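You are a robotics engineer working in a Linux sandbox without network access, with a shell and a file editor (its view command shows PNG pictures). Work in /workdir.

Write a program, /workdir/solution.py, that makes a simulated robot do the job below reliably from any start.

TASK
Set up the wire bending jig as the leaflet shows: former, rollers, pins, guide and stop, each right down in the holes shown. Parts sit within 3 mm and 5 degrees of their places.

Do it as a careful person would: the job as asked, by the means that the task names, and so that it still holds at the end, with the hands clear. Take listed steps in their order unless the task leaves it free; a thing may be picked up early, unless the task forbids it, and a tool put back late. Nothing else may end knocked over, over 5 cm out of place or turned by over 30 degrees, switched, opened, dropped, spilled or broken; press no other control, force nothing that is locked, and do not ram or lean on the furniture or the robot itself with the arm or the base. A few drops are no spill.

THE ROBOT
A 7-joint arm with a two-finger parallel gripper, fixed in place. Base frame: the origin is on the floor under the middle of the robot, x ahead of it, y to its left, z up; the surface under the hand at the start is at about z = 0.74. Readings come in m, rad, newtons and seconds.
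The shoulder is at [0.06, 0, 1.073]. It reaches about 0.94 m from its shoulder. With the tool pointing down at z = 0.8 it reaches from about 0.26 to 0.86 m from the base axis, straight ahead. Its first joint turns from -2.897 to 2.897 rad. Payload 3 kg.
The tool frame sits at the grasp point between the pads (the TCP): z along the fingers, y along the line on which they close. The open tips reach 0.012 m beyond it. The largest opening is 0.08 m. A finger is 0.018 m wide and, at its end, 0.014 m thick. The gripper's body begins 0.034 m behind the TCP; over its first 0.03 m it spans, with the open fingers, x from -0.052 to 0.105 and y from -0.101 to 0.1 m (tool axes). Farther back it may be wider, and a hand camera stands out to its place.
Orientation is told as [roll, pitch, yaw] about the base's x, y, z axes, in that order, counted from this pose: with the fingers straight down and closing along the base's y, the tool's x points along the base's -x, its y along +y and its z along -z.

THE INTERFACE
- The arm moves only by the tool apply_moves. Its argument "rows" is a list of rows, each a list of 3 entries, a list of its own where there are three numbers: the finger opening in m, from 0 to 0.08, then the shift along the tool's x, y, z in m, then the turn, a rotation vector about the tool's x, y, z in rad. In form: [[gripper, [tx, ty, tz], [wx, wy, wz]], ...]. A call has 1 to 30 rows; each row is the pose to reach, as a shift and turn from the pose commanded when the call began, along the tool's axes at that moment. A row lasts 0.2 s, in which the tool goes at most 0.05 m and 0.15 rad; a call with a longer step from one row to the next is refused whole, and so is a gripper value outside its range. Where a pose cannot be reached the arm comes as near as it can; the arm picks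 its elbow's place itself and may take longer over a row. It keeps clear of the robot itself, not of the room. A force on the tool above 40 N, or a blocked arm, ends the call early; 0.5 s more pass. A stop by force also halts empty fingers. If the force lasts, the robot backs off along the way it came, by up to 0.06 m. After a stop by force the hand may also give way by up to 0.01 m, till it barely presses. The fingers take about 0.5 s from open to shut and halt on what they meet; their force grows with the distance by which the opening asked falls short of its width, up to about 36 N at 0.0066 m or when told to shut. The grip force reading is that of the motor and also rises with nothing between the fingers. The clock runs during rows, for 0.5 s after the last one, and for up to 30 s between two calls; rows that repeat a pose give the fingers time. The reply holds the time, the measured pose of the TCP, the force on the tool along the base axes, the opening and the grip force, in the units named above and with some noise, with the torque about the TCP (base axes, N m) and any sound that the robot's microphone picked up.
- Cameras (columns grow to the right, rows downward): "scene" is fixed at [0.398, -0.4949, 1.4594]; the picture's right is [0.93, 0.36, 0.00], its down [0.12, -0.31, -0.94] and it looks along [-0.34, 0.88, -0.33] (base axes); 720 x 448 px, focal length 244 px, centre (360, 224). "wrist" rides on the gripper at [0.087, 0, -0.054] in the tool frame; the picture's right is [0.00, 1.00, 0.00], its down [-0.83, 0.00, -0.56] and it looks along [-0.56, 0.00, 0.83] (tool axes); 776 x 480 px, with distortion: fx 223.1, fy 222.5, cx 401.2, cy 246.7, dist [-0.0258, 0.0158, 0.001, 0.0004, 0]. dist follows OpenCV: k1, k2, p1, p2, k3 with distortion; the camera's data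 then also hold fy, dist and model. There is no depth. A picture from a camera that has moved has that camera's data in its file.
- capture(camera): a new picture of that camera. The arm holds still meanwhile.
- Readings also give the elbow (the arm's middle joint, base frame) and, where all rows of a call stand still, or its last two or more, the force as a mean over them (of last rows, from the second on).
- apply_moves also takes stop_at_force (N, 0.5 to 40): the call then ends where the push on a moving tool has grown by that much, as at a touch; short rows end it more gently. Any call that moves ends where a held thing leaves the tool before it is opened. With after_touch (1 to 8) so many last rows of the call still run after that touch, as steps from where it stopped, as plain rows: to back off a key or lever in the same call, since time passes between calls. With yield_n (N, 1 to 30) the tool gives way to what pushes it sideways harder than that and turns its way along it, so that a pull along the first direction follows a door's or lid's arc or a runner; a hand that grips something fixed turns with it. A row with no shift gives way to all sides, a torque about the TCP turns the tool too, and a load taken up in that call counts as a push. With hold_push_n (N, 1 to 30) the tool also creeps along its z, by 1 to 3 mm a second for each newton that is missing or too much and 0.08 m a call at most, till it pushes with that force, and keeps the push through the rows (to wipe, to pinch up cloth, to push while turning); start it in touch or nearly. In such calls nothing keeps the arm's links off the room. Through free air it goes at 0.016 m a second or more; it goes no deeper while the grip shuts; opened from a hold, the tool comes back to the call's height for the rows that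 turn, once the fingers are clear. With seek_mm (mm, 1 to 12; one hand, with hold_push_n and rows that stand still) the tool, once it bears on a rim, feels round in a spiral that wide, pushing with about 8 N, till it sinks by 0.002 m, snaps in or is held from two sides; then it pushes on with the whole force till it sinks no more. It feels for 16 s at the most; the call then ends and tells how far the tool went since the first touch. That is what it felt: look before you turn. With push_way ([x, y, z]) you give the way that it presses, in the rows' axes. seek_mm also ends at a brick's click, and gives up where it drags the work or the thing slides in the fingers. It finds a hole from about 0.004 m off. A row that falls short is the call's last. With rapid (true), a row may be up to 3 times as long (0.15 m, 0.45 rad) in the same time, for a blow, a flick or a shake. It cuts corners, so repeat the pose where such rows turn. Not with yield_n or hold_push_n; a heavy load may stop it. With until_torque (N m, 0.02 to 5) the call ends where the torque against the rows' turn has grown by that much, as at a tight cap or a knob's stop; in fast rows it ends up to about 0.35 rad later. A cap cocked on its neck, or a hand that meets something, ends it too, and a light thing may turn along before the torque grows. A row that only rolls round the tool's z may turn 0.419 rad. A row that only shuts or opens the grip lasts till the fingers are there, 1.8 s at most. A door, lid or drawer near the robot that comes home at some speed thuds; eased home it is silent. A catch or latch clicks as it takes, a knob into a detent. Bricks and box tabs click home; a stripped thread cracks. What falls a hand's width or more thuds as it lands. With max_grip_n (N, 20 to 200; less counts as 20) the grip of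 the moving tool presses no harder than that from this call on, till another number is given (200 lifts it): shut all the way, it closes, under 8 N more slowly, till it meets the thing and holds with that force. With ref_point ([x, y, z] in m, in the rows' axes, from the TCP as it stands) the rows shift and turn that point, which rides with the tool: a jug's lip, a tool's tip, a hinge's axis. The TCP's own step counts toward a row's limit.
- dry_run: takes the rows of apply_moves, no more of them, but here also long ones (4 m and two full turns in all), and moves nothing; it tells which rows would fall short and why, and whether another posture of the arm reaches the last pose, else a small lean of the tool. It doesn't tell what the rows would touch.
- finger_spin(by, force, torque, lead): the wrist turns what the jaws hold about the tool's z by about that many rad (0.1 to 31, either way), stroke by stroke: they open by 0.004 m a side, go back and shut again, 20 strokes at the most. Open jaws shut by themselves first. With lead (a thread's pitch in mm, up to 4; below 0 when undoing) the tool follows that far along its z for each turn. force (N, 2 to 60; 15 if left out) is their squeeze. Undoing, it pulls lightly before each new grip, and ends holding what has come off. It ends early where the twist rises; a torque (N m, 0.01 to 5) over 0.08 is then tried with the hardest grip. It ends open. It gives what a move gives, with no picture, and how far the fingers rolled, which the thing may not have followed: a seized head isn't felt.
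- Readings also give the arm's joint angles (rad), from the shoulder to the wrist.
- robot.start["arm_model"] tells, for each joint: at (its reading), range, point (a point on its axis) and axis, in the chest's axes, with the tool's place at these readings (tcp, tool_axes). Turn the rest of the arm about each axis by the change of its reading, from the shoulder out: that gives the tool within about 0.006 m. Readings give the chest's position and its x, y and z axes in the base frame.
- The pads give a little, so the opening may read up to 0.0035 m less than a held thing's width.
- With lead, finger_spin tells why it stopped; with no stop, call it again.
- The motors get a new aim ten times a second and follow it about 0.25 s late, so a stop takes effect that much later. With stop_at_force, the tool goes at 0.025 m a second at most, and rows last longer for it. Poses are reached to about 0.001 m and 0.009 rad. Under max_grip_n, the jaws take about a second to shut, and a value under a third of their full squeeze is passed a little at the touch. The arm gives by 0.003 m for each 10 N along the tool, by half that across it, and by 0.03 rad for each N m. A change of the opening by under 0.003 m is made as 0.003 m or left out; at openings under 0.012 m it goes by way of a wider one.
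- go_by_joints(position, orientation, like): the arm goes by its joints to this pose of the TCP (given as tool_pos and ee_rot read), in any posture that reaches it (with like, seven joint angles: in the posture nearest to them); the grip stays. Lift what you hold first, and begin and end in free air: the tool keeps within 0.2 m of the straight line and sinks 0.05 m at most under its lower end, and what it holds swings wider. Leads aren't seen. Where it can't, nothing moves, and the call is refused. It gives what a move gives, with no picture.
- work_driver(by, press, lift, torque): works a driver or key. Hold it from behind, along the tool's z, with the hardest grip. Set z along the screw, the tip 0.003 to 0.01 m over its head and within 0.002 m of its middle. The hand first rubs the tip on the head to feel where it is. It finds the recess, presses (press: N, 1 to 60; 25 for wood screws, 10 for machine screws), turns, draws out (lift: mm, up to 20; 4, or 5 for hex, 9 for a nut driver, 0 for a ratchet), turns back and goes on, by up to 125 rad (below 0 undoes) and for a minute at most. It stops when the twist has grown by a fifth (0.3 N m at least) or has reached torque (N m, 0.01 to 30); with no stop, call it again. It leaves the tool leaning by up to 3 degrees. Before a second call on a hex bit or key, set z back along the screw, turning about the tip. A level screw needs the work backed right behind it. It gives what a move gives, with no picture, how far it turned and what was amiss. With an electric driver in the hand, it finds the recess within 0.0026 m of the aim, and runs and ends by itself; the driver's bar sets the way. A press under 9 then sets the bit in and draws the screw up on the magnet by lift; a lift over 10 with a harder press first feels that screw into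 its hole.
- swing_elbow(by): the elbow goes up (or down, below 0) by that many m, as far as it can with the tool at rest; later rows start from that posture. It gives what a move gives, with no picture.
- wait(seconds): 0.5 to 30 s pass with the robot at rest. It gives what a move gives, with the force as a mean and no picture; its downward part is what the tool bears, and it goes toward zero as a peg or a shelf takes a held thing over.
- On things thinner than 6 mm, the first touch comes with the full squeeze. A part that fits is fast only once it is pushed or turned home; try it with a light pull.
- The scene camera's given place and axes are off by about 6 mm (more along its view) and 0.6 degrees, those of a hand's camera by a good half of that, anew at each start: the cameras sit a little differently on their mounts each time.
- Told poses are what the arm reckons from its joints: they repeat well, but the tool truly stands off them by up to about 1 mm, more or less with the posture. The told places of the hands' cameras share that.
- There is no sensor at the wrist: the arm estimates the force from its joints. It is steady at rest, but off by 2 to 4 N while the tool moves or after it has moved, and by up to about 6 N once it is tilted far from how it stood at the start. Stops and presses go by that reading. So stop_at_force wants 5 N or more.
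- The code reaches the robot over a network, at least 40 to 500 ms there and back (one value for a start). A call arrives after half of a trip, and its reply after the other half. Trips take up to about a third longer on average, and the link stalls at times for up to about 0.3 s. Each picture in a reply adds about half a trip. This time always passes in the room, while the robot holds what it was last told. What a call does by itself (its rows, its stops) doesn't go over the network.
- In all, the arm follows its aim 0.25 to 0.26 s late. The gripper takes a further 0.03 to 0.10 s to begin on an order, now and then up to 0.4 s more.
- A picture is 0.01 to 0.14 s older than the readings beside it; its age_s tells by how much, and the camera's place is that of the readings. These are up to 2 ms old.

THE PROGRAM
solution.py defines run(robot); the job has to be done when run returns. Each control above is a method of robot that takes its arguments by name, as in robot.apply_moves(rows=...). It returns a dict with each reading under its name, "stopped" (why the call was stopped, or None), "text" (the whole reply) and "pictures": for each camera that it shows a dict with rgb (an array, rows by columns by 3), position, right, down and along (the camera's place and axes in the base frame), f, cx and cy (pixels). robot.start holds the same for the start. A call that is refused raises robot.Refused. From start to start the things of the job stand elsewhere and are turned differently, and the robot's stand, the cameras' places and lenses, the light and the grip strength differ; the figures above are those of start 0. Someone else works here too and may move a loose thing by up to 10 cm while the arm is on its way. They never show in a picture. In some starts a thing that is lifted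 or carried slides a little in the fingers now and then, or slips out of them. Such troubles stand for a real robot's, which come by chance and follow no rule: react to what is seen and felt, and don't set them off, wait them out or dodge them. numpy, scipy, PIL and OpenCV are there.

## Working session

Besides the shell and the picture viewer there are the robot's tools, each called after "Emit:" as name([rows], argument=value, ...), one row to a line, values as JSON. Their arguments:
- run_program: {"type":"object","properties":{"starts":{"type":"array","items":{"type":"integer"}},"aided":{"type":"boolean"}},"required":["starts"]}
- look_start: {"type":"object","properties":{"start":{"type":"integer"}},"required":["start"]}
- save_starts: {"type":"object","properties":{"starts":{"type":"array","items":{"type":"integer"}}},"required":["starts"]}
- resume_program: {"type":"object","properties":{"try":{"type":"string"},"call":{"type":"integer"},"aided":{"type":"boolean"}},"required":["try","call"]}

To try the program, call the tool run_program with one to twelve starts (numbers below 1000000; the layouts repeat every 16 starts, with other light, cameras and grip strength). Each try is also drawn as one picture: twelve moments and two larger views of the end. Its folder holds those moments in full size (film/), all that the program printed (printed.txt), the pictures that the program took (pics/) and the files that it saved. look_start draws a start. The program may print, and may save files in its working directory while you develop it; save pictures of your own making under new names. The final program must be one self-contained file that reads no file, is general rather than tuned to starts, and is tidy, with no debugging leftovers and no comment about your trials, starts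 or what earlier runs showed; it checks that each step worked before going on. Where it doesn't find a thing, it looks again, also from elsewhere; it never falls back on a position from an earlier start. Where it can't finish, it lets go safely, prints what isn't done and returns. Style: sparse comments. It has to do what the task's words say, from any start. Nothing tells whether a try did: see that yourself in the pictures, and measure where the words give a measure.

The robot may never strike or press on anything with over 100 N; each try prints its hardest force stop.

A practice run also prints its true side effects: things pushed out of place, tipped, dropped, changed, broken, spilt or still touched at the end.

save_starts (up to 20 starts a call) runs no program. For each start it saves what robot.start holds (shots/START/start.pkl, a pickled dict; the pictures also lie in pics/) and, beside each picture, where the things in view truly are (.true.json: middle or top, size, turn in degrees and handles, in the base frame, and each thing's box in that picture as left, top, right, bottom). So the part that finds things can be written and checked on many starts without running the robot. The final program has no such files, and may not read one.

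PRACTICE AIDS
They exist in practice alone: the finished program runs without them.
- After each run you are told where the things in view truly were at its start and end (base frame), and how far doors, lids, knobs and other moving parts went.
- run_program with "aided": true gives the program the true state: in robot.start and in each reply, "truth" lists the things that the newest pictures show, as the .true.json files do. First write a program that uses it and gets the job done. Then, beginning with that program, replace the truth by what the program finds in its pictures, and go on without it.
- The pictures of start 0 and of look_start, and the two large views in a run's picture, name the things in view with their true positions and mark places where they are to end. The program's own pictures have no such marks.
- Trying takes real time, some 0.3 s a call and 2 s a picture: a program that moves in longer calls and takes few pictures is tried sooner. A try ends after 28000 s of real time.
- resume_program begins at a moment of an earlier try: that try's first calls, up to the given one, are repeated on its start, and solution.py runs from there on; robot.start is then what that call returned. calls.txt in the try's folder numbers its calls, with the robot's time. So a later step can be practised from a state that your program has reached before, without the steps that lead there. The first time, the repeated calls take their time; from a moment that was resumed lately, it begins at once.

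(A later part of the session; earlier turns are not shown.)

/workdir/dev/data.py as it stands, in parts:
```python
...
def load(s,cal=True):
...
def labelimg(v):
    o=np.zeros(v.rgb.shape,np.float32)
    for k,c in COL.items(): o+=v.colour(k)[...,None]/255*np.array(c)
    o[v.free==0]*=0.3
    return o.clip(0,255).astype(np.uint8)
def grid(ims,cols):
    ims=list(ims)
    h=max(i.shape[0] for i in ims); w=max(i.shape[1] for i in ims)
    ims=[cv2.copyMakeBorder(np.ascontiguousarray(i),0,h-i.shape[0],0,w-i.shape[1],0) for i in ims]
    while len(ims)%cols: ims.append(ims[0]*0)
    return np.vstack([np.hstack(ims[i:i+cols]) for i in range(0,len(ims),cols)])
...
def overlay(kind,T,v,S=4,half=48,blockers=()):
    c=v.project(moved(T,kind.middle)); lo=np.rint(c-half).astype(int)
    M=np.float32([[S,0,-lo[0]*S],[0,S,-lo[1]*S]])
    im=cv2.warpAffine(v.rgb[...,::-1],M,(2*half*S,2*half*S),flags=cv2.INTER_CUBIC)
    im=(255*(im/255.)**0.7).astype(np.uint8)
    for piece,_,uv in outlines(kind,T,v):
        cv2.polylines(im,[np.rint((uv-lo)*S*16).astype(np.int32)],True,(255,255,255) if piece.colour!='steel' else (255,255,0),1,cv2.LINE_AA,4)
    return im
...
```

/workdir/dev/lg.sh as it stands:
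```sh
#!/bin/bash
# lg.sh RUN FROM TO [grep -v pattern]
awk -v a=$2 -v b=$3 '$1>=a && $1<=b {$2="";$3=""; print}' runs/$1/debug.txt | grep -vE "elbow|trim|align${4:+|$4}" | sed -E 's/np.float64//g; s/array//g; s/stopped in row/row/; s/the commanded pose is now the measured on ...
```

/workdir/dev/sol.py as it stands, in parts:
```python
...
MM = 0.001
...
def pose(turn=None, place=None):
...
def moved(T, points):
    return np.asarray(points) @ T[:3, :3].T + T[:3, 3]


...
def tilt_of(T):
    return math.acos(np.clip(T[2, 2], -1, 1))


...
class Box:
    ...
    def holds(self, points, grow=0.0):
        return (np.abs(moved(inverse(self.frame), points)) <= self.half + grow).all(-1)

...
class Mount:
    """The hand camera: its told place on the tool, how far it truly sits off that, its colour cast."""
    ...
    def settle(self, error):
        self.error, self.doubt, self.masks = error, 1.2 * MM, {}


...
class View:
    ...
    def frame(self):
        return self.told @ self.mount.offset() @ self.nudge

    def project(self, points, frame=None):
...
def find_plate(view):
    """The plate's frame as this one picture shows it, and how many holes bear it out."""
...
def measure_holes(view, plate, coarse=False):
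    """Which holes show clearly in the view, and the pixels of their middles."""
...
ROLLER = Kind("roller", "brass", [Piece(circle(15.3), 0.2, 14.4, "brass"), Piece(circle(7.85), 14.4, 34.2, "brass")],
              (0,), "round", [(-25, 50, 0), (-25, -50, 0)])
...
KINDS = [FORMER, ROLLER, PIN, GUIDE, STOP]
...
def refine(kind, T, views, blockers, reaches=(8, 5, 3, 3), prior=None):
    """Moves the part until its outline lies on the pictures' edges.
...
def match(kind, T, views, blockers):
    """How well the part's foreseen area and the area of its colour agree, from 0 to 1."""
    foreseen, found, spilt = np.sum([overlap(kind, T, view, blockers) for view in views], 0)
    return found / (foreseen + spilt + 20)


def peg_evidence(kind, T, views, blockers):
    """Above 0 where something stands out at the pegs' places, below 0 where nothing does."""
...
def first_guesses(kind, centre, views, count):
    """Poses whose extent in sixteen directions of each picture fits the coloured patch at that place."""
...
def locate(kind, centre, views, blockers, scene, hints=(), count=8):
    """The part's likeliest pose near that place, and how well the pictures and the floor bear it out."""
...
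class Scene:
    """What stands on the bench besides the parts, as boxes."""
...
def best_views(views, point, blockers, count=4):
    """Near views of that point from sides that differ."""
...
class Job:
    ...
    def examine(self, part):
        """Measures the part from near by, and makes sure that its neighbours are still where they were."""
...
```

```bash
cd /workdir && for s in 32 34 35 37 40 41 42 43; do echo "== $s"; W=190 dev/lg.sh 017_start$s 0 2000 'sight' | grep -B3 RETRY | grep -v '^--'; done | cut -c1-175
```

```text
== 32
84.4 last look agree 0.68 fit 0.71 [0.094 -0.231 0.005]
90.4 closed None width 21.1/21.6 31.5 [0.8, -0.9, 0.0] [-0.317 -0.435 1.14 ]
93.0 hand score 0.98 fit 0.34 [1.3 0.258 -1.765] [0. 0.001 -0.045] width 21.1
93.0 RETRY the former is not in the fingers as it should be
== 34
94.8 closed None width 21.4/21.6 28.1 [0.1, -0.8, -1.0] [-0.157 -0.333 0.037]
97.5 hand score 2.42 fit 0.97 [-0.016 0.231 0.063] [0. 0.001 -0.024] width 21.4
99.9 off ((0.14723068768618636), (0.011265372469493159)) row 7: the held thing left th
99.9 RETRY row 7: the held thing left the tool; 
222.2 last look agree 0.91 fit 0.95 [0.033 0.478 -0.039]
228.4 closed None width 29.8/30.6 28.6 [0.4, 0.1, 0.2] [-0.113 0.323 -0.062]
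231.0 off ((0.001185746285829993), (0.006660567547835861)) row 10: the held thing left t
231.0 RETRY row 10: the held thing left the tool; 
600.2 last look agree 0.79 fit 0.97 [-0.236 0.111 0.004]
605.4 off ((0.0003910082715817441), (0.0024661064543567775)) row 1: the force on the tool
605.4 closed row 1: the force on the tool passed its limit at 40 N (the readings are from after the stop); width 43.7/43.4 27.8 [-0.6, 0.3, -0.2] [0.202 -0.27 0.214]
608.7 RETRY row 1: the force on the tool passed its limit at 40 N (the readings are from after the stop); 
== 35
226.2 closed None width 15.4/15.7 40.3 [0.4, 1.0, 0.5] [0.223 -0.39 -0.237]
229.0 hand score 2.83 fit 0.98 [0.012 0.086 0.343] [0. 0. -0.] width 15.4
235.2 off ((0.10836571201515922), (0.24382051196010515)) row 6: the held thing left th
235.2 RETRY row 6: the held thing left the tool; 
== 37
190.9 SEEK [-0.146 -0.025 6.238] [2.4, -1.4, 4.2] None
193.1 lag ((0.003419064199455776), (0.006324554371652818)) [-0.222 0.887 0.068 1.326 -0.138 1.457 -3.262] t: 193.1 tool_pos: [0.6744, -0.1256, 0.8227] ee_rot: [-0.004, -0.531,
194.7 off ((0.0035042830935870612), (0.006324554371652818)) None
194.7 RETRY the former does not go into its place
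== 40
106.1 closed None width 21.3/21.6 32.0 [-1.5, -1.6, -1.0] [-0.171 0.162 0.337]
109.0 hand score 2.57 fit 0.97 [-0.022 0.131 -0.667] [0. 0. -0.004] width 21.3
111.0 off ((0.16272120935799428), (0.022788306857312236)) row 4: the held thing left th
111.0 RETRY row 4: the held thing left the tool; 
494.4 closed None width 44.0/43.4 32.1 [-1.6, -0.4, -1.3] [0.375 -0.644 -0.785]
497.3 hand score 2.07 fit 0.80 [-0.007 0.055 -1.722] [-0. -0. 0.] width 44.0
499.4 off ((0.14915992748666837), (0.4427959718480672)) row 4: the held thing left th
499.4 RETRY row 4: the held thing left the tool; 
618.6 PLAN stop askew_picks cost 3.42 (0, 25, 0, 90, 43.4, 0.2) z [0.41 -0.336 -0.848] goal [0.675 -0.101 0.761] tilt 0 True z [0.499 -0.001 -0.867]
629.8 last look agree 0.76 fit 0.89 [0.167 -0.245 0.047]
636.6 closed None width 45.9/43.4 31.9 [-2.0, -1.4, 0.2] [0.446 -0.057 0.78 ]
640.7 RETRY the fingers did not shut well on the stop
== 41
95.1 closed None width 21.3/21.6 33.1 [0.9, 1.3, 1.3] [-0.48 -0.08 0.25]
97.7 hand score 2.64 fit 0.97 [-0.006 0.129 -0.277] [-0. 0.001 -0.004] width 21.3
99.3 off ((0.15782537457904441), (0.014467602301664497)) row 4: the held thing left th
99.3 RETRY row 4: the held thing left the tool; 
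399.5 closed None width 14.0/14.6 32.9 [0.9, 0.7, 1.1] [-0.072 -0.094 0.361]
402.1 hand score 2.85 fit 0.98 [-0.038 -0.063 -0.451] [-0. -0.001 0. ] width 14.0
408.7 off ((0.0011721942115192556), (0.0057093939041090065)) row 12: the held thing left t
408.7 RETRY row 12: the held thing left the tool; 
586.4 closed None width 43.7/43.4 33.2 [1.5, 0.9, 0.5] [-0.236 0.263 0.046]
589.1 hand score 2.26 fit 0.89 [0.117 -0.004 -0.318] [-0. -0. -0.] width 43.7
591.3 off ((0.09040425789789687), (0.6917802529455848)) row 6: the held thing left th
591.3 RETRY row 6: the held thing left the tool; 
644.9 examine stop fit 0.96 (([529.826, 178.573, 750.015]), 'tilt 90.0')
644.9 PLAN stop picks cost 4.51 (0, 18, 0, 90, 43.4, 0.05) z [0.552 -0.531 -0.643] goal [0.625 -0.201 0.76 ] tilt 0 True z [0.643 -0.001 -0.766]
663.0 last look agree 0.00 fit 0.00 [0. 0. 0.]
663.0 RETRY the stop is not where it was
== 42
149.4 closed None width 29.7/30.6 41.8 [1.9, 1.0, 1.0] [0.563 -0.357 -0.244]
151.9 hand score 2.47 fit 0.89 [-0.226 0.016 0.624] [0. -0. 0.] width 29.7
154.1 off ((0.16174101529844911), (0.963059904036202)) row 7: the held thing left th
154.1 RETRY row 7: the held thing left the tool; 
223.8 closed None width 15.4/15.7 41.8 [1.1, 0.9, 0.4] [0.011 0.119 0.554]
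226.5 hand score 2.71 fit 0.94 [0.446 0.033 -1.318] [0. -0. 0.] width 15.4
229.2 off ((0.018838888779259856), (0.13145205472121865)) row 10: the held thing left t
229.2 RETRY row 10: the held thing left the tool; 
519.1 closed None width 13.6/14.6 42.1 [1.1, 0.5, 1.8] [-0.248 0.287 0.387]
521.7 hand score 2.49 fit 0.95 [1.194 0.113 -1.234] [0.001 -0. 0.001] width 13.6
530.8 off ((0.08336618588434283), (0.2478663351687036)) row 7: the held thing left th
530.8 RETRY row 7: the held thing left the tool; 
556.4 survey [('guide', [0.661, 0.405, 0.771], 0), ('stop', [0.808, 0.274, 0.767], 0), ('pin', [0.582, 0.003, 0.747], 90)]
576.8 examine pin fit 0.70 (([596.85 , 12.77 , 748.108]), 'tilt 90.0')
576.8 RETRY the pin is not where it was
607.9 survey [('guide', [0.661, 0.405, 0.771], 0), ('stop', [0.808, 0.274, 0.767], 0), ('pin', [0.582, 0.004, 0.747], 90)]
628.8 examine pin fit 0.95 (([596.6 , 12.659, 747.667]), 'tilt 90.0')
628.8 RETRY the pin cannot be reached
700.6 last look agree 0.50 fit 0.56 [0.093 -0.163 0.012]
706.3 closed None width 13.6/14.6 41.7 [1.8, 1.9, 1.9] [-0.155 0.819 0.008]
708.9 hand score 0.76 fit 0.16 [0.088 0.004 0.144] [0. -0. 0.] width 13.6
708.9 RETRY the pin is not in the fingers as it should be
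771.9 examine pin fit 0.87 (([396.488, 380.7 , 776.144]), 'tilt 180.0')
771.9 PLAN pin picks cost 24.94 (0, 10, None, None, 14.6, 0.3) z [-0.476 -0.723 -0.5 ] goal [0.522 0.156 0.747] tilt 90 False z [-0.433 -0.25 -0.866]
782.5 last look agree 0.30 fit 0.32 [0.035 -0.05 0.001]
782.5 RETRY the pin is not where it was
897.8 closed None width 13.6/14.6 41.8 [0.9, -2.0, 0.1] [0.516 0.256 -0.89 ]
900.3 hand score 2.49 fit 0.95 [0.885 -0.04 -0.822] [-0. -0. -0.] width 13.6
907.2 off ((0.03562601356467715), (0.0035442532960079116)) row 13: the held thing left t
907.2 RETRY row 13: the held thing left the tool; 
== 43
543.4 closed None width 43.8/43.4 23.5 [-0.2, -0.1, 1.7] [0.185 -0.47 0.171]
546.3 hand score 1.92 fit 0.75 [-0.184 -0.018 -2.042] [0. -0. 0.] width 43.8
549.0 off ((0.10952027368551495), (0.7654410079800271)) row 7: the held thing left th
549.0 RETRY row 7: the held thing left the tool; 
```

```bash
cd /workdir && W=200 dev/lg.sh 017_start33 120 2000 'hand|last|closed|lag|sits' | cut -c1-200 | awk '{k=$2$3$4; if(k==p){n++} else {if(n>0)print "  (x"n" more)"; n=0; print}; p=k}' | head -90; ls runs/017_start33/pics | head -20
```

```text
131.9 sight former [0.723 0.21 0.771] fit 0.92
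131.9 sight former [0.452 0.64 0.765] fit -0.29
131.9 sight former [0.771 0.206 0.762] fit 0.92
131.9 sight roller [0.593 -0.429 0.756] fit 0.56
131.9 sight roller [0.71 -0.008 0.757] fit 0.88
131.9 sight roller [0.82 0.115 0.759] fit 0.33
131.9 sight pin [0.523 0.144 0.772] fit 0.84
131.9 sight pin [0.531 0.032 0.773] fit 0.78
131.9 sight pin [0.855 -0.711 0.773] fit -0.19
131.9 sight pin [0.723 -0.673 0.751] fit 0.23
131.9 sight guide [0.691 0.15 0.761] fit 0.96
131.9 sight guide [0.724 0.136 0.746] fit 0.96
131.9 sight stop [0.844 0.281 0.77 ] fit 0.91
131.9 survey [('guide', [0.69, 0.151, 0.764], 48), ('former', [0.735, 0.211, 0.765], 0), ('stop', [0.846, 0.281, 0.768], 0), ('roller', [0.712, -0.011, 0.755], 90), ('pin', [0.523, 0.143, 0.77], 0), (
158.7 sight former [0.721 0.208 0.77 ] fit 0.92
158.7 sight former [0.769 0.206 0.762] fit 0.92
158.7 sight roller [0.593 -0.432 0.755] fit 0.33
158.7 sight roller [0.71 -0.008 0.757] fit 0.88
158.7 sight roller [0.819 0.115 0.759] fit 0.33
158.7 sight pin [0.522 0.144 0.772] fit 0.83
158.7 sight pin [0.531 0.032 0.773] fit 0.80
158.7 sight guide [0.691 0.15 0.762] fit 0.96
158.7 sight guide [0.724 0.156 0.746] fit 0.95
158.7 sight stop [0.844 0.281 0.77 ] fit 0.91
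158.7 survey [('guide', [0.69, 0.151, 0.764], 48), ('former', [0.735, 0.211, 0.765], 0), ('stop', [0.846, 0.281, 0.768], 0), ('roller', [0.712, -0.011, 0.756], 90), ('pin', [0.522, 0.144, 0.77], 0), (
179.4 examine former fit 0.93 (([734.405, 206.508, 758.638]), 'tilt 0.0')
179.4 PLAN former picks cost 0.02 (0, 24, 12.6, None, 21.6, 0) z [-0. 0. -1.] goal [0.675 -0.175 0.76 ] tilt 0 True z [0. 0. -1.]
212.9 off ((0.007913617596122647), (0.005277701054876835)) row 16: the force on the tool
212.9 insert former row 16: the force o [-0.242 -0.371 0.211] [1.0, 0.7, -1.9]
230.3 examine roller fit 0.95 (([712.168, 5.515, 755.803]), 'tilt 90.0')
230.3 PLAN roller picks cost 1.95 (0, 25, 14.4, None, 15.7, 0.1) z [0.018 0.707 -0.707] goal [0.725 -0.212 0.76 ] tilt 0 True z [0.001 -0.707 -0.707]
259.1 off ((0.020498911352009968), (0.006203408153228088)) row 9: the force on the tool
259.1 insert roller row 9: the force on [1.251 -0.11 13.206] [-3.2, 0.7, 0.1]
265.1 off ((0.014782760229402404), (0.019857430599974822)) row 5: it sank and bears agai
265.1 SEEK [0.251 -1.31 -1.494] [-2.6, 0.9, -2.5] row 5: it sank and bears again, or is held from two sides; 
268.4 RETRY no roller is to be seen
296.0 sight roller [0.593 -0.429 0.756] fit 0.57
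296.0 sight roller [0.725 -0.212 0.777] fit 0.88
296.0 sight roller [0.82 0.116 0.759] fit 0.30
296.0 sight pin [0.531 0.032 0.773] fit 0.79
296.0 sight pin [0.522 0.144 0.772] fit 0.84
296.0 sight guide [0.691 0.15 0.761] fit 0.95
296.0 sight guide [0.724 0.136 0.746] fit 0.96
296.0 sight stop [0.844 0.281 0.77 ] fit 0.91
296.0 survey [('guide', [0.69, 0.151, 0.764], 49), ('stop', [0.846, 0.281, 0.767], 0), ('pin', [0.523, 0.143, 0.77], 0), ('pin', [0.531, 0.032, 0.771], 0)]
321.3 sight roller [0.593 -0.432 0.755] fit 0.33
321.3 sight roller [0.82 0.116 0.759] fit 0.29
321.3 sight roller [0.725 -0.212 0.777] fit 0.87
321.3 sight pin [0.523 0.144 0.772] fit 0.84
321.3 sight pin [0.531 0.032 0.773] fit 0.79
321.3 sight guide [0.691 0.15 0.762] fit 0.95
321.3 sight guide [0.724 0.156 0.746] fit 0.95
321.3 sight stop [0.844 0.281 0.77 ] fit 0.91
321.3 survey [('guide', [0.69, 0.151, 0.763], 48), ('stop', [0.846, 0.281, 0.767], 0), ('pin', [0.523, 0.144, 0.77], 0), ('pin', [0.531, 0.032, 0.77], 0)]
321.3 RETRY no roller is to be seen
348.4 sight roller [0.593 -0.429 0.756] fit 0.56
348.4 sight roller [0.724 -0.212 0.777] fit 0.91
348.4 sight roller [0.819 0.115 0.759] fit 0.26
348.4 sight pin [0.523 0.144 0.771] fit 0.84
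348.4 sight pin [0.531 0.032 0.773] fit 0.79
348.4 sight pin [0.706 -0.663 0.756] fit 0.38
348.4 sight guide [0.691 0.15 0.761] fit 0.96
348.4 sight guide [0.724 0.136 0.746] fit 0.96
348.4 sight stop [0.844 0.281 0.77 ] fit 0.91
348.4 survey [('guide', [0.69, 0.151, 0.764], 49), ('stop', [0.846, 0.281, 0.767], 0), ('pin', [0.523, 0.143, 0.77], 0), ('pin', [0.53, 0.032, 0.771], 0)]
374.4 sight roller [0.593 -0.432 0.755] fit 0.33
374.4 sight roller [0.724 -0.212 0.777] fit 0.91
374.4 sight roller [0.82 0.116 0.759] fit 0.22
374.4 sight pin [0.523 0.144 0.772] fit 0.83
374.4 sight pin [0.531 0.032 0.773] fit 0.80
374.4 sight pin [0.628 -0.772 0.754] fit 0.50
374.4 sight guide [0.691 0.15 0.761] fit 0.96
374.4 sight guide [0.724 0.156 0.746] fit 0.95
374.4 sight stop [0.844 0.281 0.77 ] fit 0.91
374.4 survey [('guide', [0.69, 0.151, 0.764], 48), ('stop', [0.846, 0.281, 0.767], 0), ('pin', [0.522, 0.144, 0.77], 0), ('pin', [0.53, 0.032, 0.77], 0)]
374.4 RETRY no roller is to be seen
400.4 sight roller [0.593 -0.43 0.756] fit 0.55
400.4 sight roller [0.82 0.116 0.759] fit 0.23
400.4 sight roller [0.725 -0.212 0.777] fit 0.87
400.4 sight pin [0.522 0.144 0.772] fit 0.84
400.4 sight pin [0.531 0.032 0.772] fit 0.78
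400.4 sight pin [0.707 -0.662 0.755] fit 0.35
400.4 sight guide [0.691 0.15 0.761] fit 0.96
400.4 sight guide [0.724 0.136 0.746] fit 0.96
400.4 sight stop [0.844 0.281 0.77 ] fit 0.91
400.4 sight stop [0.876 0.28 0.754] fit 0.90
400.4 survey [('guide', [0.69, 0.151, 0.764], 49), ('stop', [0.846, 0.281, 0.768], 0), ('pin', [0.523, 0.143, 0.77], 0), ('pin', [0.53, 0.032, 0.771], 0)]
425.6 sight roller [0.593 -0.432 0.755] fit 0.30
425.6 sight roller [0.819 0.116 0.759] fit 0.33
425.6 sight roller [0.725 -0.212 0.777] fit 0.89
000_scene.json
000_scene.png
000_wrist.json
000_wrist.png
001_wrist.json
001_wrist.png
005_wrist.json
005_wrist.png
007_wrist.json
007_wrist.png
010_wrist.json
010_wrist.png
014_wrist.json
014_wrist.png
015_wrist.json
015_wrist.png
018_wrist.json
018_wrist.png
022_wrist.json
022_wrist.png
```

```bash
cd /workdir && W=200 dev/lg.sh 017_start33 425 2000 'hand|last|closed|lag|sits|sight (pin|guide|stop)|insert|off|survey' | cut -c1-170 | awk '/no way/{n++; if(n>3) next} /no clear/{m++; if(m>3) next} /sight/{k++; if(k>8) next} {print}' | head -60; cat runs/017_start33/pics/005_wrist.json | head -c 600; head -30 runs/017_start33/calls.txt | cut -c1-150
```

```text
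425.6 sight roller [0.593 -0.432 0.755] fit 0.30
425.6 sight roller [0.819 0.116 0.759] fit 0.33
425.6 sight roller [0.725 -0.212 0.777] fit 0.89
425.6 RETRY no roller is to be seen
453.7 sight roller [0.593 -0.429 0.756] fit 0.56
453.7 sight roller [0.724 -0.212 0.777] fit 0.86
453.7 sight roller [0.819 0.116 0.759] fit 0.36
480.5 sight roller [0.593 -0.432 0.755] fit 0.31
480.5 sight roller [0.82 0.116 0.759] fit 0.40
499.9 examine roller fit 0.90 (([807.23 , 115.653, 755.06 ]), 'tilt 70.9')
499.9 PLAN roller picks cost 23.07 (0, 10, 0, None, 30.6, 0) z [0.157 -0.005 -0.988] goal [0.474 -0.243 0.755] tilt 90 False z [-0.15 0.087 -0.985]
527.9 laid [0.595 -0.001 0.503] [-0.6, -0.2, 0.7]
553.0 examine roller fit 0.94 (([475.099, -242.839, 755.128]), 'tilt 90.0')
553.0 PLAN roller picks cost 1.60 (0, 25, 14.4, None, 15.7, 0.1) z [-0.294 0.175 -0.94 ] goal [0.625 -0.213 0.76 ] tilt 0 True z [0.813 0.472 -0.342]
621.6 examine roller fit 0.91 (([625.277, -212.282, 759.544]), 'tilt 0.0')
638.2 examine pin fit 0.92 (([530.558, 31.773, 753.407]), 'tilt 0.0')
638.2 PLAN pin picks cost 0.08 (0, 17, 0, None, 14.6, 0) z [-0. -0. -1.] goal [0.7 -0.262 0.76 ] tilt 0 True z [0. 0. -1.]
698.3 examine pin fit 0.92 (([522.629, 143.501, 753.518]), 'tilt 0.0')
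698.3 PLAN pin picks cost 0.07 (0, 17, 0, None, 14.6, 0) z [0. 0. -1.] goal [0.65 -0.262 0.76 ] tilt 0 True z [0. 0. -1.]
754.0 examine guide fit 0.96 (([690.948, 140.956, 753.46 ]), 'tilt 46.1')
754.0 PLAN guide picks cost 1.33 (0, 18, 0, 90, 43.4, 0.05) z [0.066 -0.436 -0.898] goal [0.713 -0.312 0.76 ] tilt 0 True z [0.001 -0.342 -0.94 ]
790.4 SEEK [-0.088 1.728 -1.965] [-1.5, -1.1, 0.0] row 5: it sank and bears again, or is held from two sides; 
806.4 examine stop fit 0.84 (([847.04 , 281.332, 754.073]), 'tilt 0.0')
806.4 PLAN stop picks cost 1.74 (0, 18, 0, 0, 19.2, 0) z [0.342 -0.015 -0.94 ] goal [0.625 -0.3 0.76 ] tilt 0 True z [0.001 -0.342 -0.94 ]
869.8 examine stop fit 0.98 (([625.106, -300.089, 759.761]), 'tilt 0.0')
869.8 PLAN stop picks cost 0.52 (0, 18, 0, 90, 43.4, 0.05) z [0.087 -0. -0.996] goal [0.638 -0.337 0.76 ] tilt 0 True z [0. -0.087 -0.996]
919.8 no way [0.757 -0.238 0.882] [-0.343 0. -0.939] [-0.515 0.496 0.223 1.812 -0.141 0.852 -1.717]
919.8 RETRY there is no clear way
965.0 no way [0.757 -0.238 0.882] [-0.343 0. -0.939] [-0.635 0.511 0.356 1.812 -0.222 0.857 -1.674]
965.0 RETRY there is no clear way
1014.8 no way [0.757 -0.238 0.882] [-0.343 0. -0.939] [-0.445 0.487 0.147 1.817 -0.094 0.841 -1.752]
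1014.8 RETRY there is no clear way
{"position": [0.68, -0.1818, 0.9546], "right": [0.9975, 0.0698, -0.001], "down": [0.0585, -0.828, 0.5578], "along": [0.0382, -0.5564, -0.83], "f": 223.1, "cx": 401.2, "cy": 246.7, "fy": 222.5, "dist": [-0.0258, 0.0158, 0.001, 0.0004, 0], "model": "radial", "age_s": 0.037}1 0.1 s capture
2 3.0 s apply_moves
3 6.5 s apply_moves
4 6.6 s capture
5 10.3 s apply_moves
6 10.3 s capture
7 14.0 s apply_moves
8 14.0 s capture
9 17.5 s apply_moves
10 19.1 s wait
11 19.1 s capture
12 19.8 s capture
13 21.0 s apply_moves
14 22.6 s wait
15 22.7 s capture
16 23.8 s apply_moves
17 25.3 s wait
18 25.4 s capture
19 26.4 s apply_moves
20 28.1 s wait
21 28.1 s capture
22 29.1 s apply_moves
23 30.7 s wait
24 30.8 s capture
25 31.8 s apply_moves
26 33.4 s wait
27 33.5 s capture
28 34.5 s apply_moves
29 36.1 s wait
30 36.2 s capture
```

```bash
cd /workdir && python - <<'EOF'
import cv2,glob,numpy as np
fs=sorted(glob.glob('runs/017_start33/pics/*_wrist.png'))[:6]
ims=[cv2.imread(f) for f in fs]
for im,f in zip(ims,fs): cv2.putText(im,f[-13:],(5,20),0,0.7,(0,255,255),2)
cv2.imwrite('v/a.png',np.vstack([np.hstack(ims[i:i+2]) for i in (0,2,4)]))
EOF
```

```text
(no output)
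```

View /workdir/v/a.png

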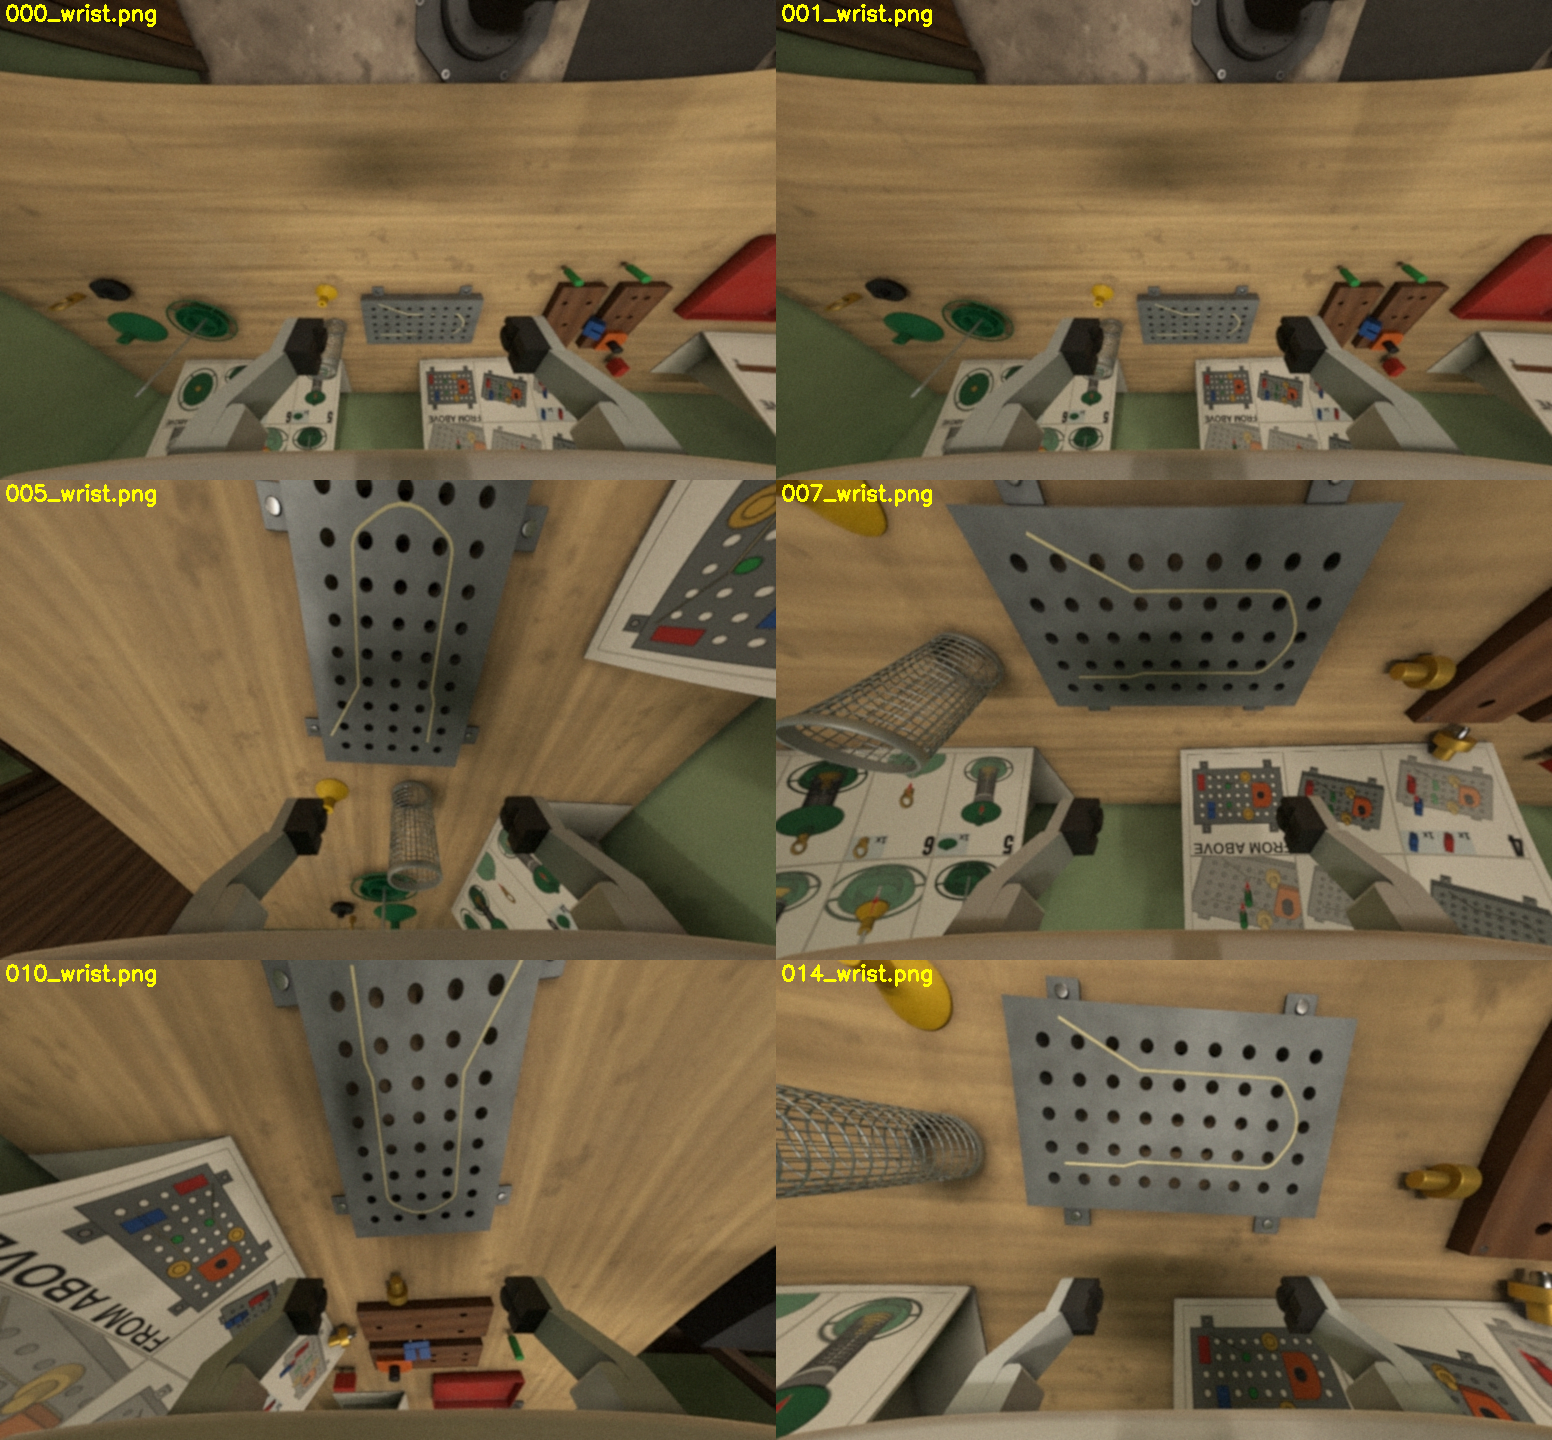

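```bash
cd /workdir && cat > dev/rp.py <<'EOF'
# replay helpers for a run folder
from data import *
import json,re,sol
class Run:
    def __init__(s,name):
        s.dir='runs/'+name; s.files=sorted(glob.glob(s.dir+'/pics/*_wrist.png'))[1:]
        s.times=[float(l.split()[1]) for l in open(s.dir+'/calls.txt') if 'capture' in l]
        sn=pickle.load(open(sorted(glob.glob(s.dir+'/snap_*.pkl'))[0],'rb')); m=sn['mount']
        s.mount=Mount(m['told']); s.mount.grey,s.mount.bench=m['grey'],m['bench']; s.mount.settle(m['error']); s.plate=sn['plate']
    def view(s,k,mount=None,opening=0.08):
        p=json.load(open(s.files[k][:-3]+'json')); p['rgb']=cv2.imread(s.files[k])[...,::-1]
        return View(p,mount or s.mount,opening)
    def between(s,a,b,**kw): return [s.view(k,**kw) for k,t in enumerate(s.times) if a<=t<=b]
    def snap(s,n):
        sn=pickle.load(open(glob.glob(s.dir+'/snap_%03d_*.pkl'%n)[0],'rb')); vs=[]
        for v in sn['views']:
            T=v['told']; p=dict(rgb=cv2.imdecode(v['png'],1),right=T[:3,0],down=T[:3,1],along=T[:3,2],position=T[:3,3],f=v['focal'][0],fy=v['focal'][1],cx=v['centre'][0],cy=v['centre'][1],dist=v['dist'])
            vs.append(View(p,s.mount,v['opening']))
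        return [k for k in KINDS if k.name==sn['kind']][0],sn['T'],vs
EOF
cat > dev/u1.py <<'EOF'
from rp import *
R=Run('017_start33'); m=Mount(R.mount.told)
P,n=find_plate(R.view(0,m)); print(P[:3,3],np.degrees(math.atan2(P[1,0],P[0,0])),n,'true',R.plate[:3,3])
for k in range(1,5):
    v=R.view(k,m); Q,n=find_plate(v); print(k,len(measure_holes(v,P,True)[0]),Q[:3,3],np.degrees(math.atan2(Q[1,0],Q[0,0])),n,len(measure_holes(v,Q,True)[0]))
vs=R.between(107,132); print(len(vs)); sc=Scene(R.plate,vs)
for b in sc.leaflets: print('leaf',moved(b.frame,-b.half),moved(b.frame,b.half*[-1,1,-1]))
c=np.array([0.82,0.115,0.759]); near=best_views(vs,c,sc.blockers); print([v.frame[:3,3] for v in near])
T,fit=locate(ROLLER,c,near,sc.blockers,sc,count=4); print(T[:3,3],np.degrees(tilt_of(T)),fit,match(ROLLER,T,near,sc.blockers),[b.holds(moved(T,ROLLER.skin),-2*MM).mean() for b in sc.leaflets])
cv2.imwrite('v/a.png',grid([overlay(ROLLER,T,v,5,32) for v in near],4))
EOF
python dev/u1.py
```

```text
[ 0.6836 -0.2302  0.7605] 90.45723865223856 41 true [ 0.675  -0.2374  0.7604]
1 38 [ 0.6793 -0.238   0.7605] 90.3491829559721 42 38
2 42 [ 0.6755 -0.2328  0.7605] 90.31374107868778 45 42
3 31 [ 0.6697 -0.2359  0.7605] 90.10685760686852 40 40
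4 44 [ 0.6748 -0.2322  0.7605] 90.55409999182436 45 44
9
leaf [0.7274 0.429  0.7399] [0.7278 0.861  0.7399]
leaf [ 0.8487 -0.2339  0.7399] [0.8328 0.1916 0.7399]
leaf [ 0.8445 -0.867   0.7399] [ 0.8446 -0.441   0.7399]
[array([0.5949, 0.1076, 1.0527]), array([0.5943, 0.3077, 1.0527]), array([ 0.5943, -0.0921,  1.0524]), array([0.3348, 0.208 , 1.0526])]Traceback (most recent call last):
  File "/workdir/dev/u1.py", line 9, in <module>
    T,fit=locate(ROLLER,c,near,sc.blockers,sc,count=4); print(T[:3,3],np.degrees(tilt_of(T)),fit,match(ROLLER,T,near,sc.blockers),[b.holds(moved(T,ROLLER.skin),-2*MM).mean() for b in sc.leaflets])
                                                              ~^^^^^^
TypeError: 'NoneType' object is not subscriptable
```

View /workdir/v/a.png

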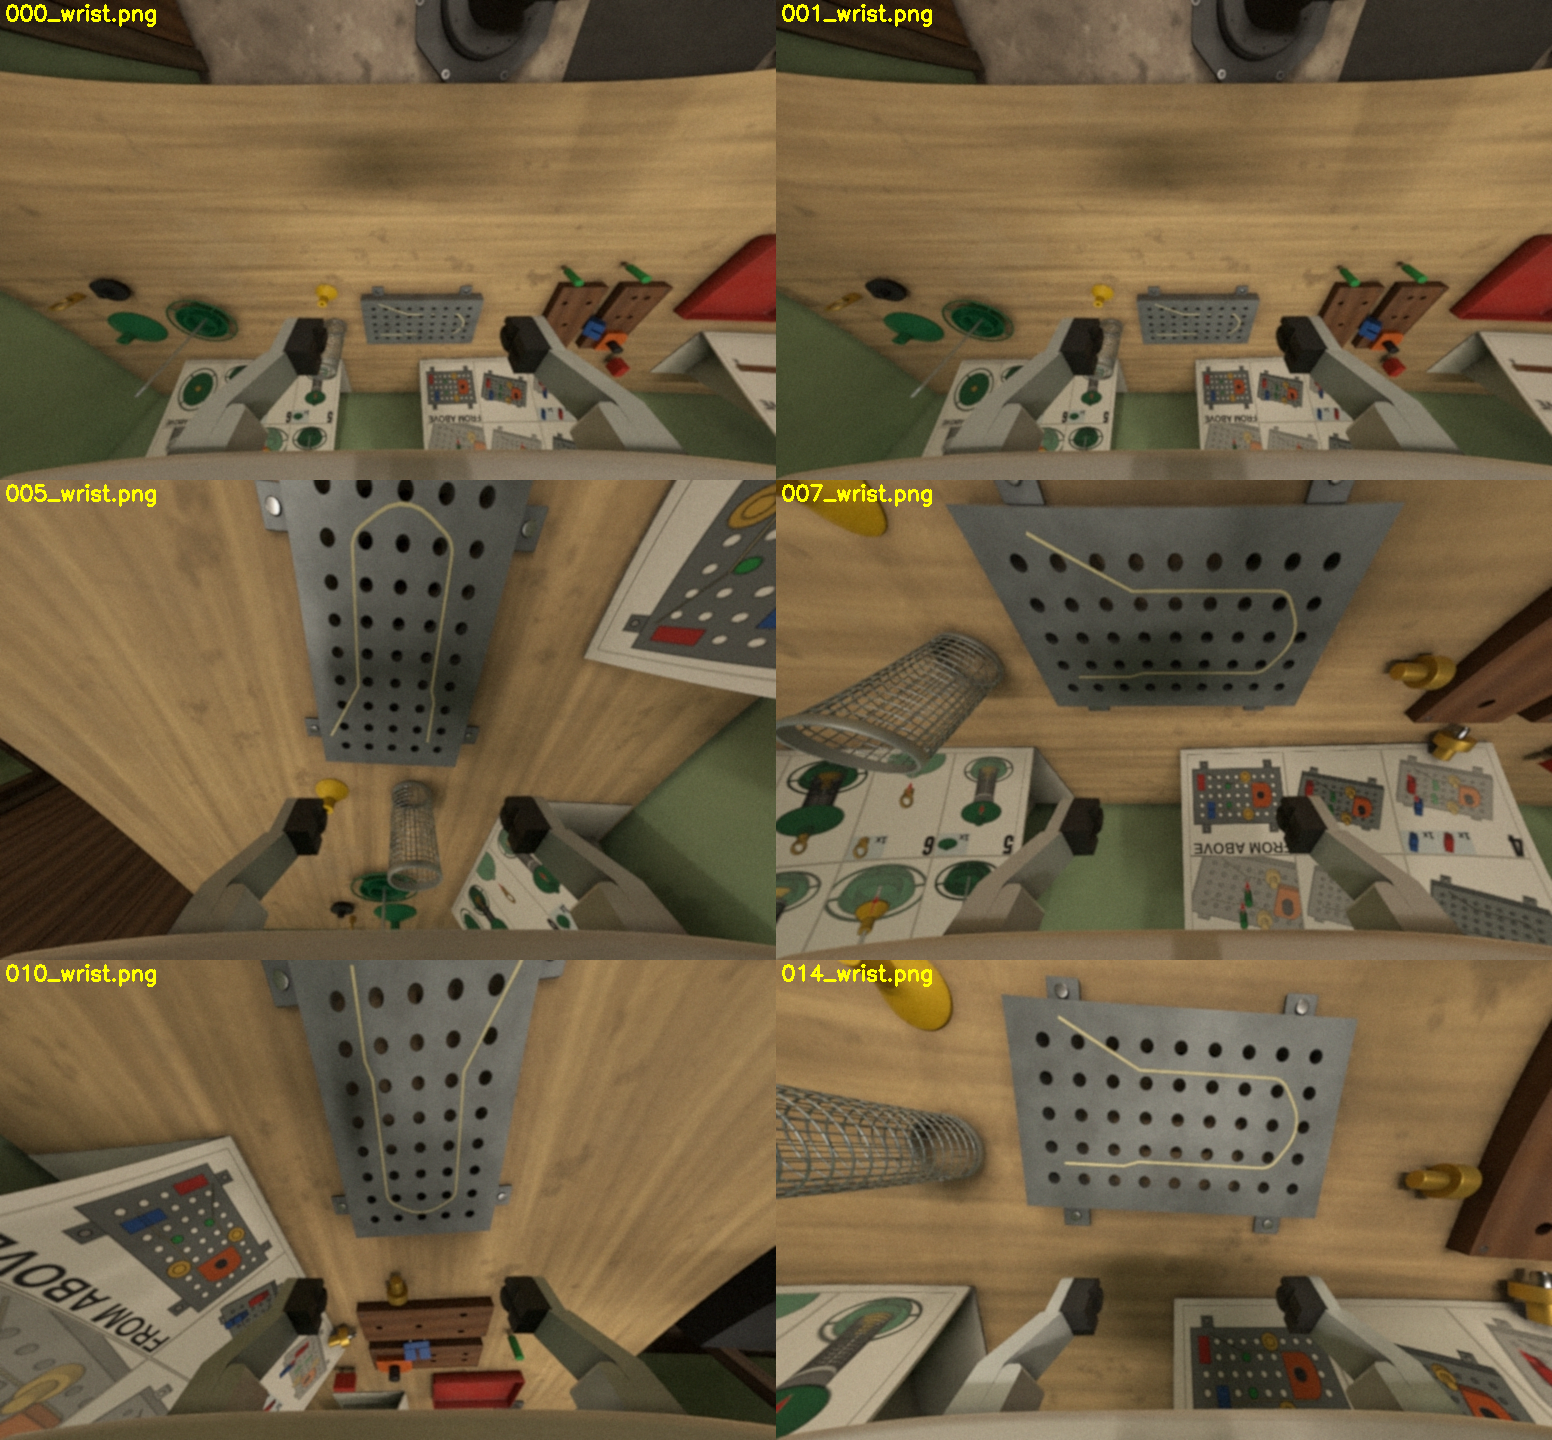

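```bash
cd /workdir && cat > dev/u1.py <<'EOF'
from rp import *
R=Run('017_start33'); print(len(R.files),len(R.times))
vs=R.between(107,132); sc=Scene(R.plate,vs)
c=np.array([0.82,0.115,0.759]); near=best_views(vs,c,sc.blockers); T=pose(None,c-ROLLER.middle)
o=[]
for v in near:
    lo=np.rint(v.project(c)-32).astype(int); w=np.s_[lo[1]:lo[1]+64,lo[0]:lo[0]+64]
    o+=[cv2.resize(v.rgb[w][...,::-1],None,fx=4,fy=4),cv2.resize(labelimg(v)[w],None,fx=4,fy=4)]
cv2.imwrite('v/a.png',grid(o,4))
EOF
rm v/a.png; python dev/u1.py
```

```text
447 447
```

View /workdir/v/a.png

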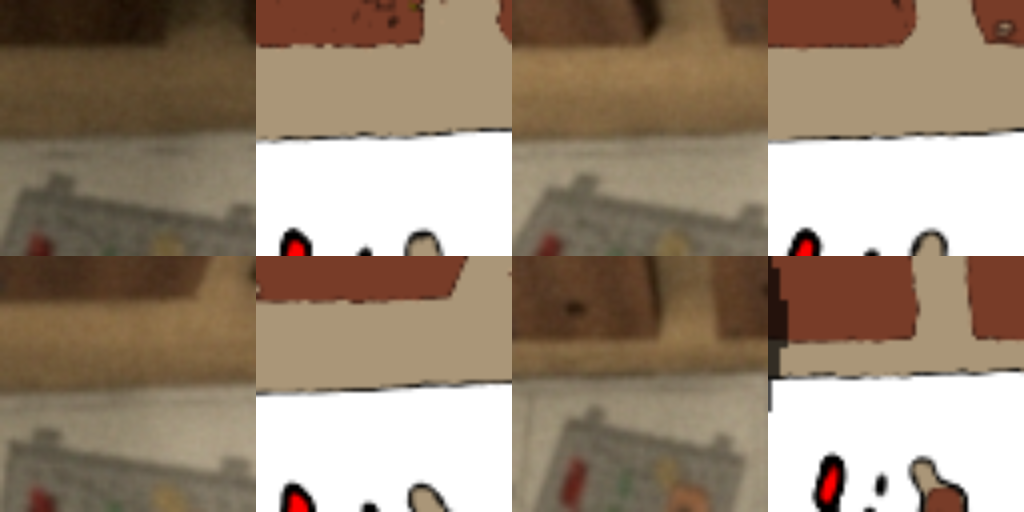

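```bash
cd /workdir && sed -i "s#s.files=sorted(glob.glob(s.dir+'/pics/\*_wrist.png'))\[1:\]#s.files=sorted(glob.glob(s.dir+'/pics/*_wrist.png'),key=lambda f:int(f.split('/')[-1].split('_')[0]))[1:]#" dev/rp.py && cat > dev/u1.py <<'EOF'
from rp import *
R=Run('017_start33')
vs=R.between(107,132); sc=Scene(R.plate,vs)
for b in sc.leaflets: print('leaf',moved(b.frame,-b.half),moved(b.frame,b.half*[-1,1,-1]))
c=np.array([0.82,0.115,0.759]); near=best_views(vs,c,sc.blockers)
T,fit=locate(ROLLER,c,near,sc.blockers,sc,count=4); print(T[:3,3],np.degrees(tilt_of(T)),fit,match(ROLLER,T,near,sc.blockers),[b.holds(moved(T,ROLLER.skin),-2*MM).mean() for b in sc.leaflets],refine(ROLLER,T,near,sc.blockers)[1])
o=[]
for v in near:
    lo=np.rint(v.project(c)-32).astype(int); w=np.s_[lo[1]:lo[1]+64,lo[0]:lo[0]+64]
    o+=[overlay(ROLLER,T,v,4,32),cv2.resize(labelimg(v)[w],None,fx=4,fy=4)]
cv2.imwrite('v/a.png',grid(o,4))
EOF
rm v/a.png; python dev/u1.py
```

```text
leaf [0.7277 0.429  0.7399] [0.7275 0.858  0.7399]
leaf [ 0.8478 -0.2339  0.7399] [0.8341 0.1946 0.7399]
leaf [ 0.8454 -0.873   0.7399] [ 0.8441 -0.441   0.7399]
[0.8395 0.1097 0.7435] 58.32981378704991 0.3366131639649923 0.8007697094242344 [np.float64(0.0), np.float64(0.09841269841269841), np.float64(0.0)] 0.28431372549019607
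```

View /workdir/v/a.png

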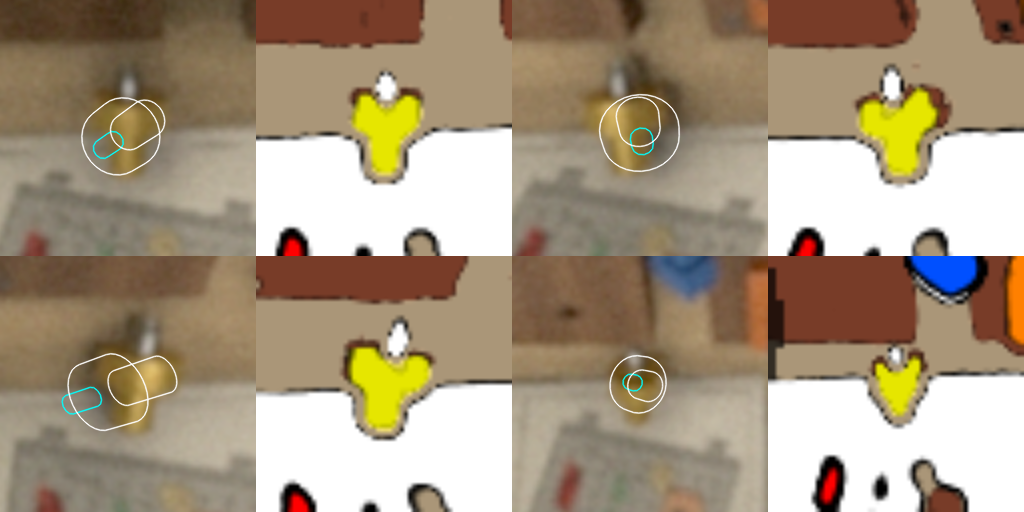

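```bash
cd /workdir && ls runs/017_start33/snap_*examine.jpg | head -4; cat > dev/u2.py <<'EOF'
from rp import *
np.set_printoptions(precision=3)
R=Run('017_start33')
vs=R.between(107,132); sc=Scene(R.plate,vs)
n=int(sorted(glob.glob(R.dir+'/snap_*examine.pkl'))[2].split('snap_')[1][:3]); _,Tt,_=R.snap(n)
c=np.array([0.82,0.115,0.759]); near=best_views(vs,c,sc.blockers)
def show(tag,T):
    print(tag,T[:3,3],T[:3,2],'match %.2f'%match(ROLLER,T,near,sc.blockers),'peg %.2f'%peg_evidence(ROLLER,T,near,sc.blockers),'low %.1f'%(1000*(moved(T,ROLLER.skin)[:,2].min()-sc.level)))
show('true',Tt); T,a=refine(ROLLER,Tt,near,sc.blockers,(8,5,4)); show('ref %.2f'%a,T);T,a=refine(ROLLER,Tt,near,sc.blockers,(4,3,3,3)); show('ref %.2f'%a,T)
for G in first_guesses(ROLLER,c,near,6):
    show('guess',G); T,a=refine(ROLLER,G,near,sc.blockers,(8,5,4)); show('   ref %.2f'%a,T)
EOF
python dev/u2.py
```

```text
runs/017_start33/snap_001_examine.jpg
runs/017_start33/snap_006_examine.jpg
runs/017_start33/snap_011_examine.jpg
runs/017_start33/snap_014_examine.jpg
true [0.807 0.116 0.755] [ 0.945 -0.032  0.327] match 0.73 peg 0.39 low 0.8
ref 0.40 [0.808 0.116 0.749] [ 0.789 -0.031  0.614] match 0.73 peg 0.10 low -2.7
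ref 0.50 [0.809 0.116 0.751] [ 0.929 -0.036  0.367] match 0.75 peg 0.23 low -2.9
guess [0.827 0.114 0.752] [-0.746  0.093  0.659] match 0.61 peg 0.00 low 0.1
   ref 0.34 [0.834 0.115 0.747] [-0.798  0.047  0.6  ] match 0.75 peg 0.00 low -4.8
guess [0.81  0.117 0.763] [ 0.899 -0.133 -0.418] match 0.51 peg 0.18 low 2.1
   ref 0.40 [0.819 0.115 0.757] [ 0.901  0.038 -0.432] match 0.61 peg 0.19 low -5.1
guess [0.815 0.117 0.767] [ 0.464 -0.15  -0.873] match 0.52 peg 0.01 low -6.4
   ref 0.35 [0.82  0.115 0.762] [ 0.417  0.016 -0.909] match 0.52 peg -0.08 low -12.5
guess [0.831 0.112 0.755] [-0.938  0.28   0.204] match 0.60 peg 0.00 low -0.1
   ref 0.36 [0.835 0.112 0.746] [-0.803  0.232  0.55 ] match 0.74 peg 0.00 low -6.5
guess [0.831 0.119 0.755] [-0.934 -0.266  0.237] match 0.59 peg 0.00 low 0.5
   ref 0.36 [0.833 0.116 0.748] [-0.815  0.008  0.58 ] match 0.74 peg 0.00 low -3.9
guess [0.823 0.114 0.748] [-0.316  0.13   0.94 ] match 0.59 peg 0.00 low -5.8
   ref 0.30 [0.83  0.114 0.75 ] [-0.776  0.136  0.616] match 0.72 peg 0.00 low -2.0
```

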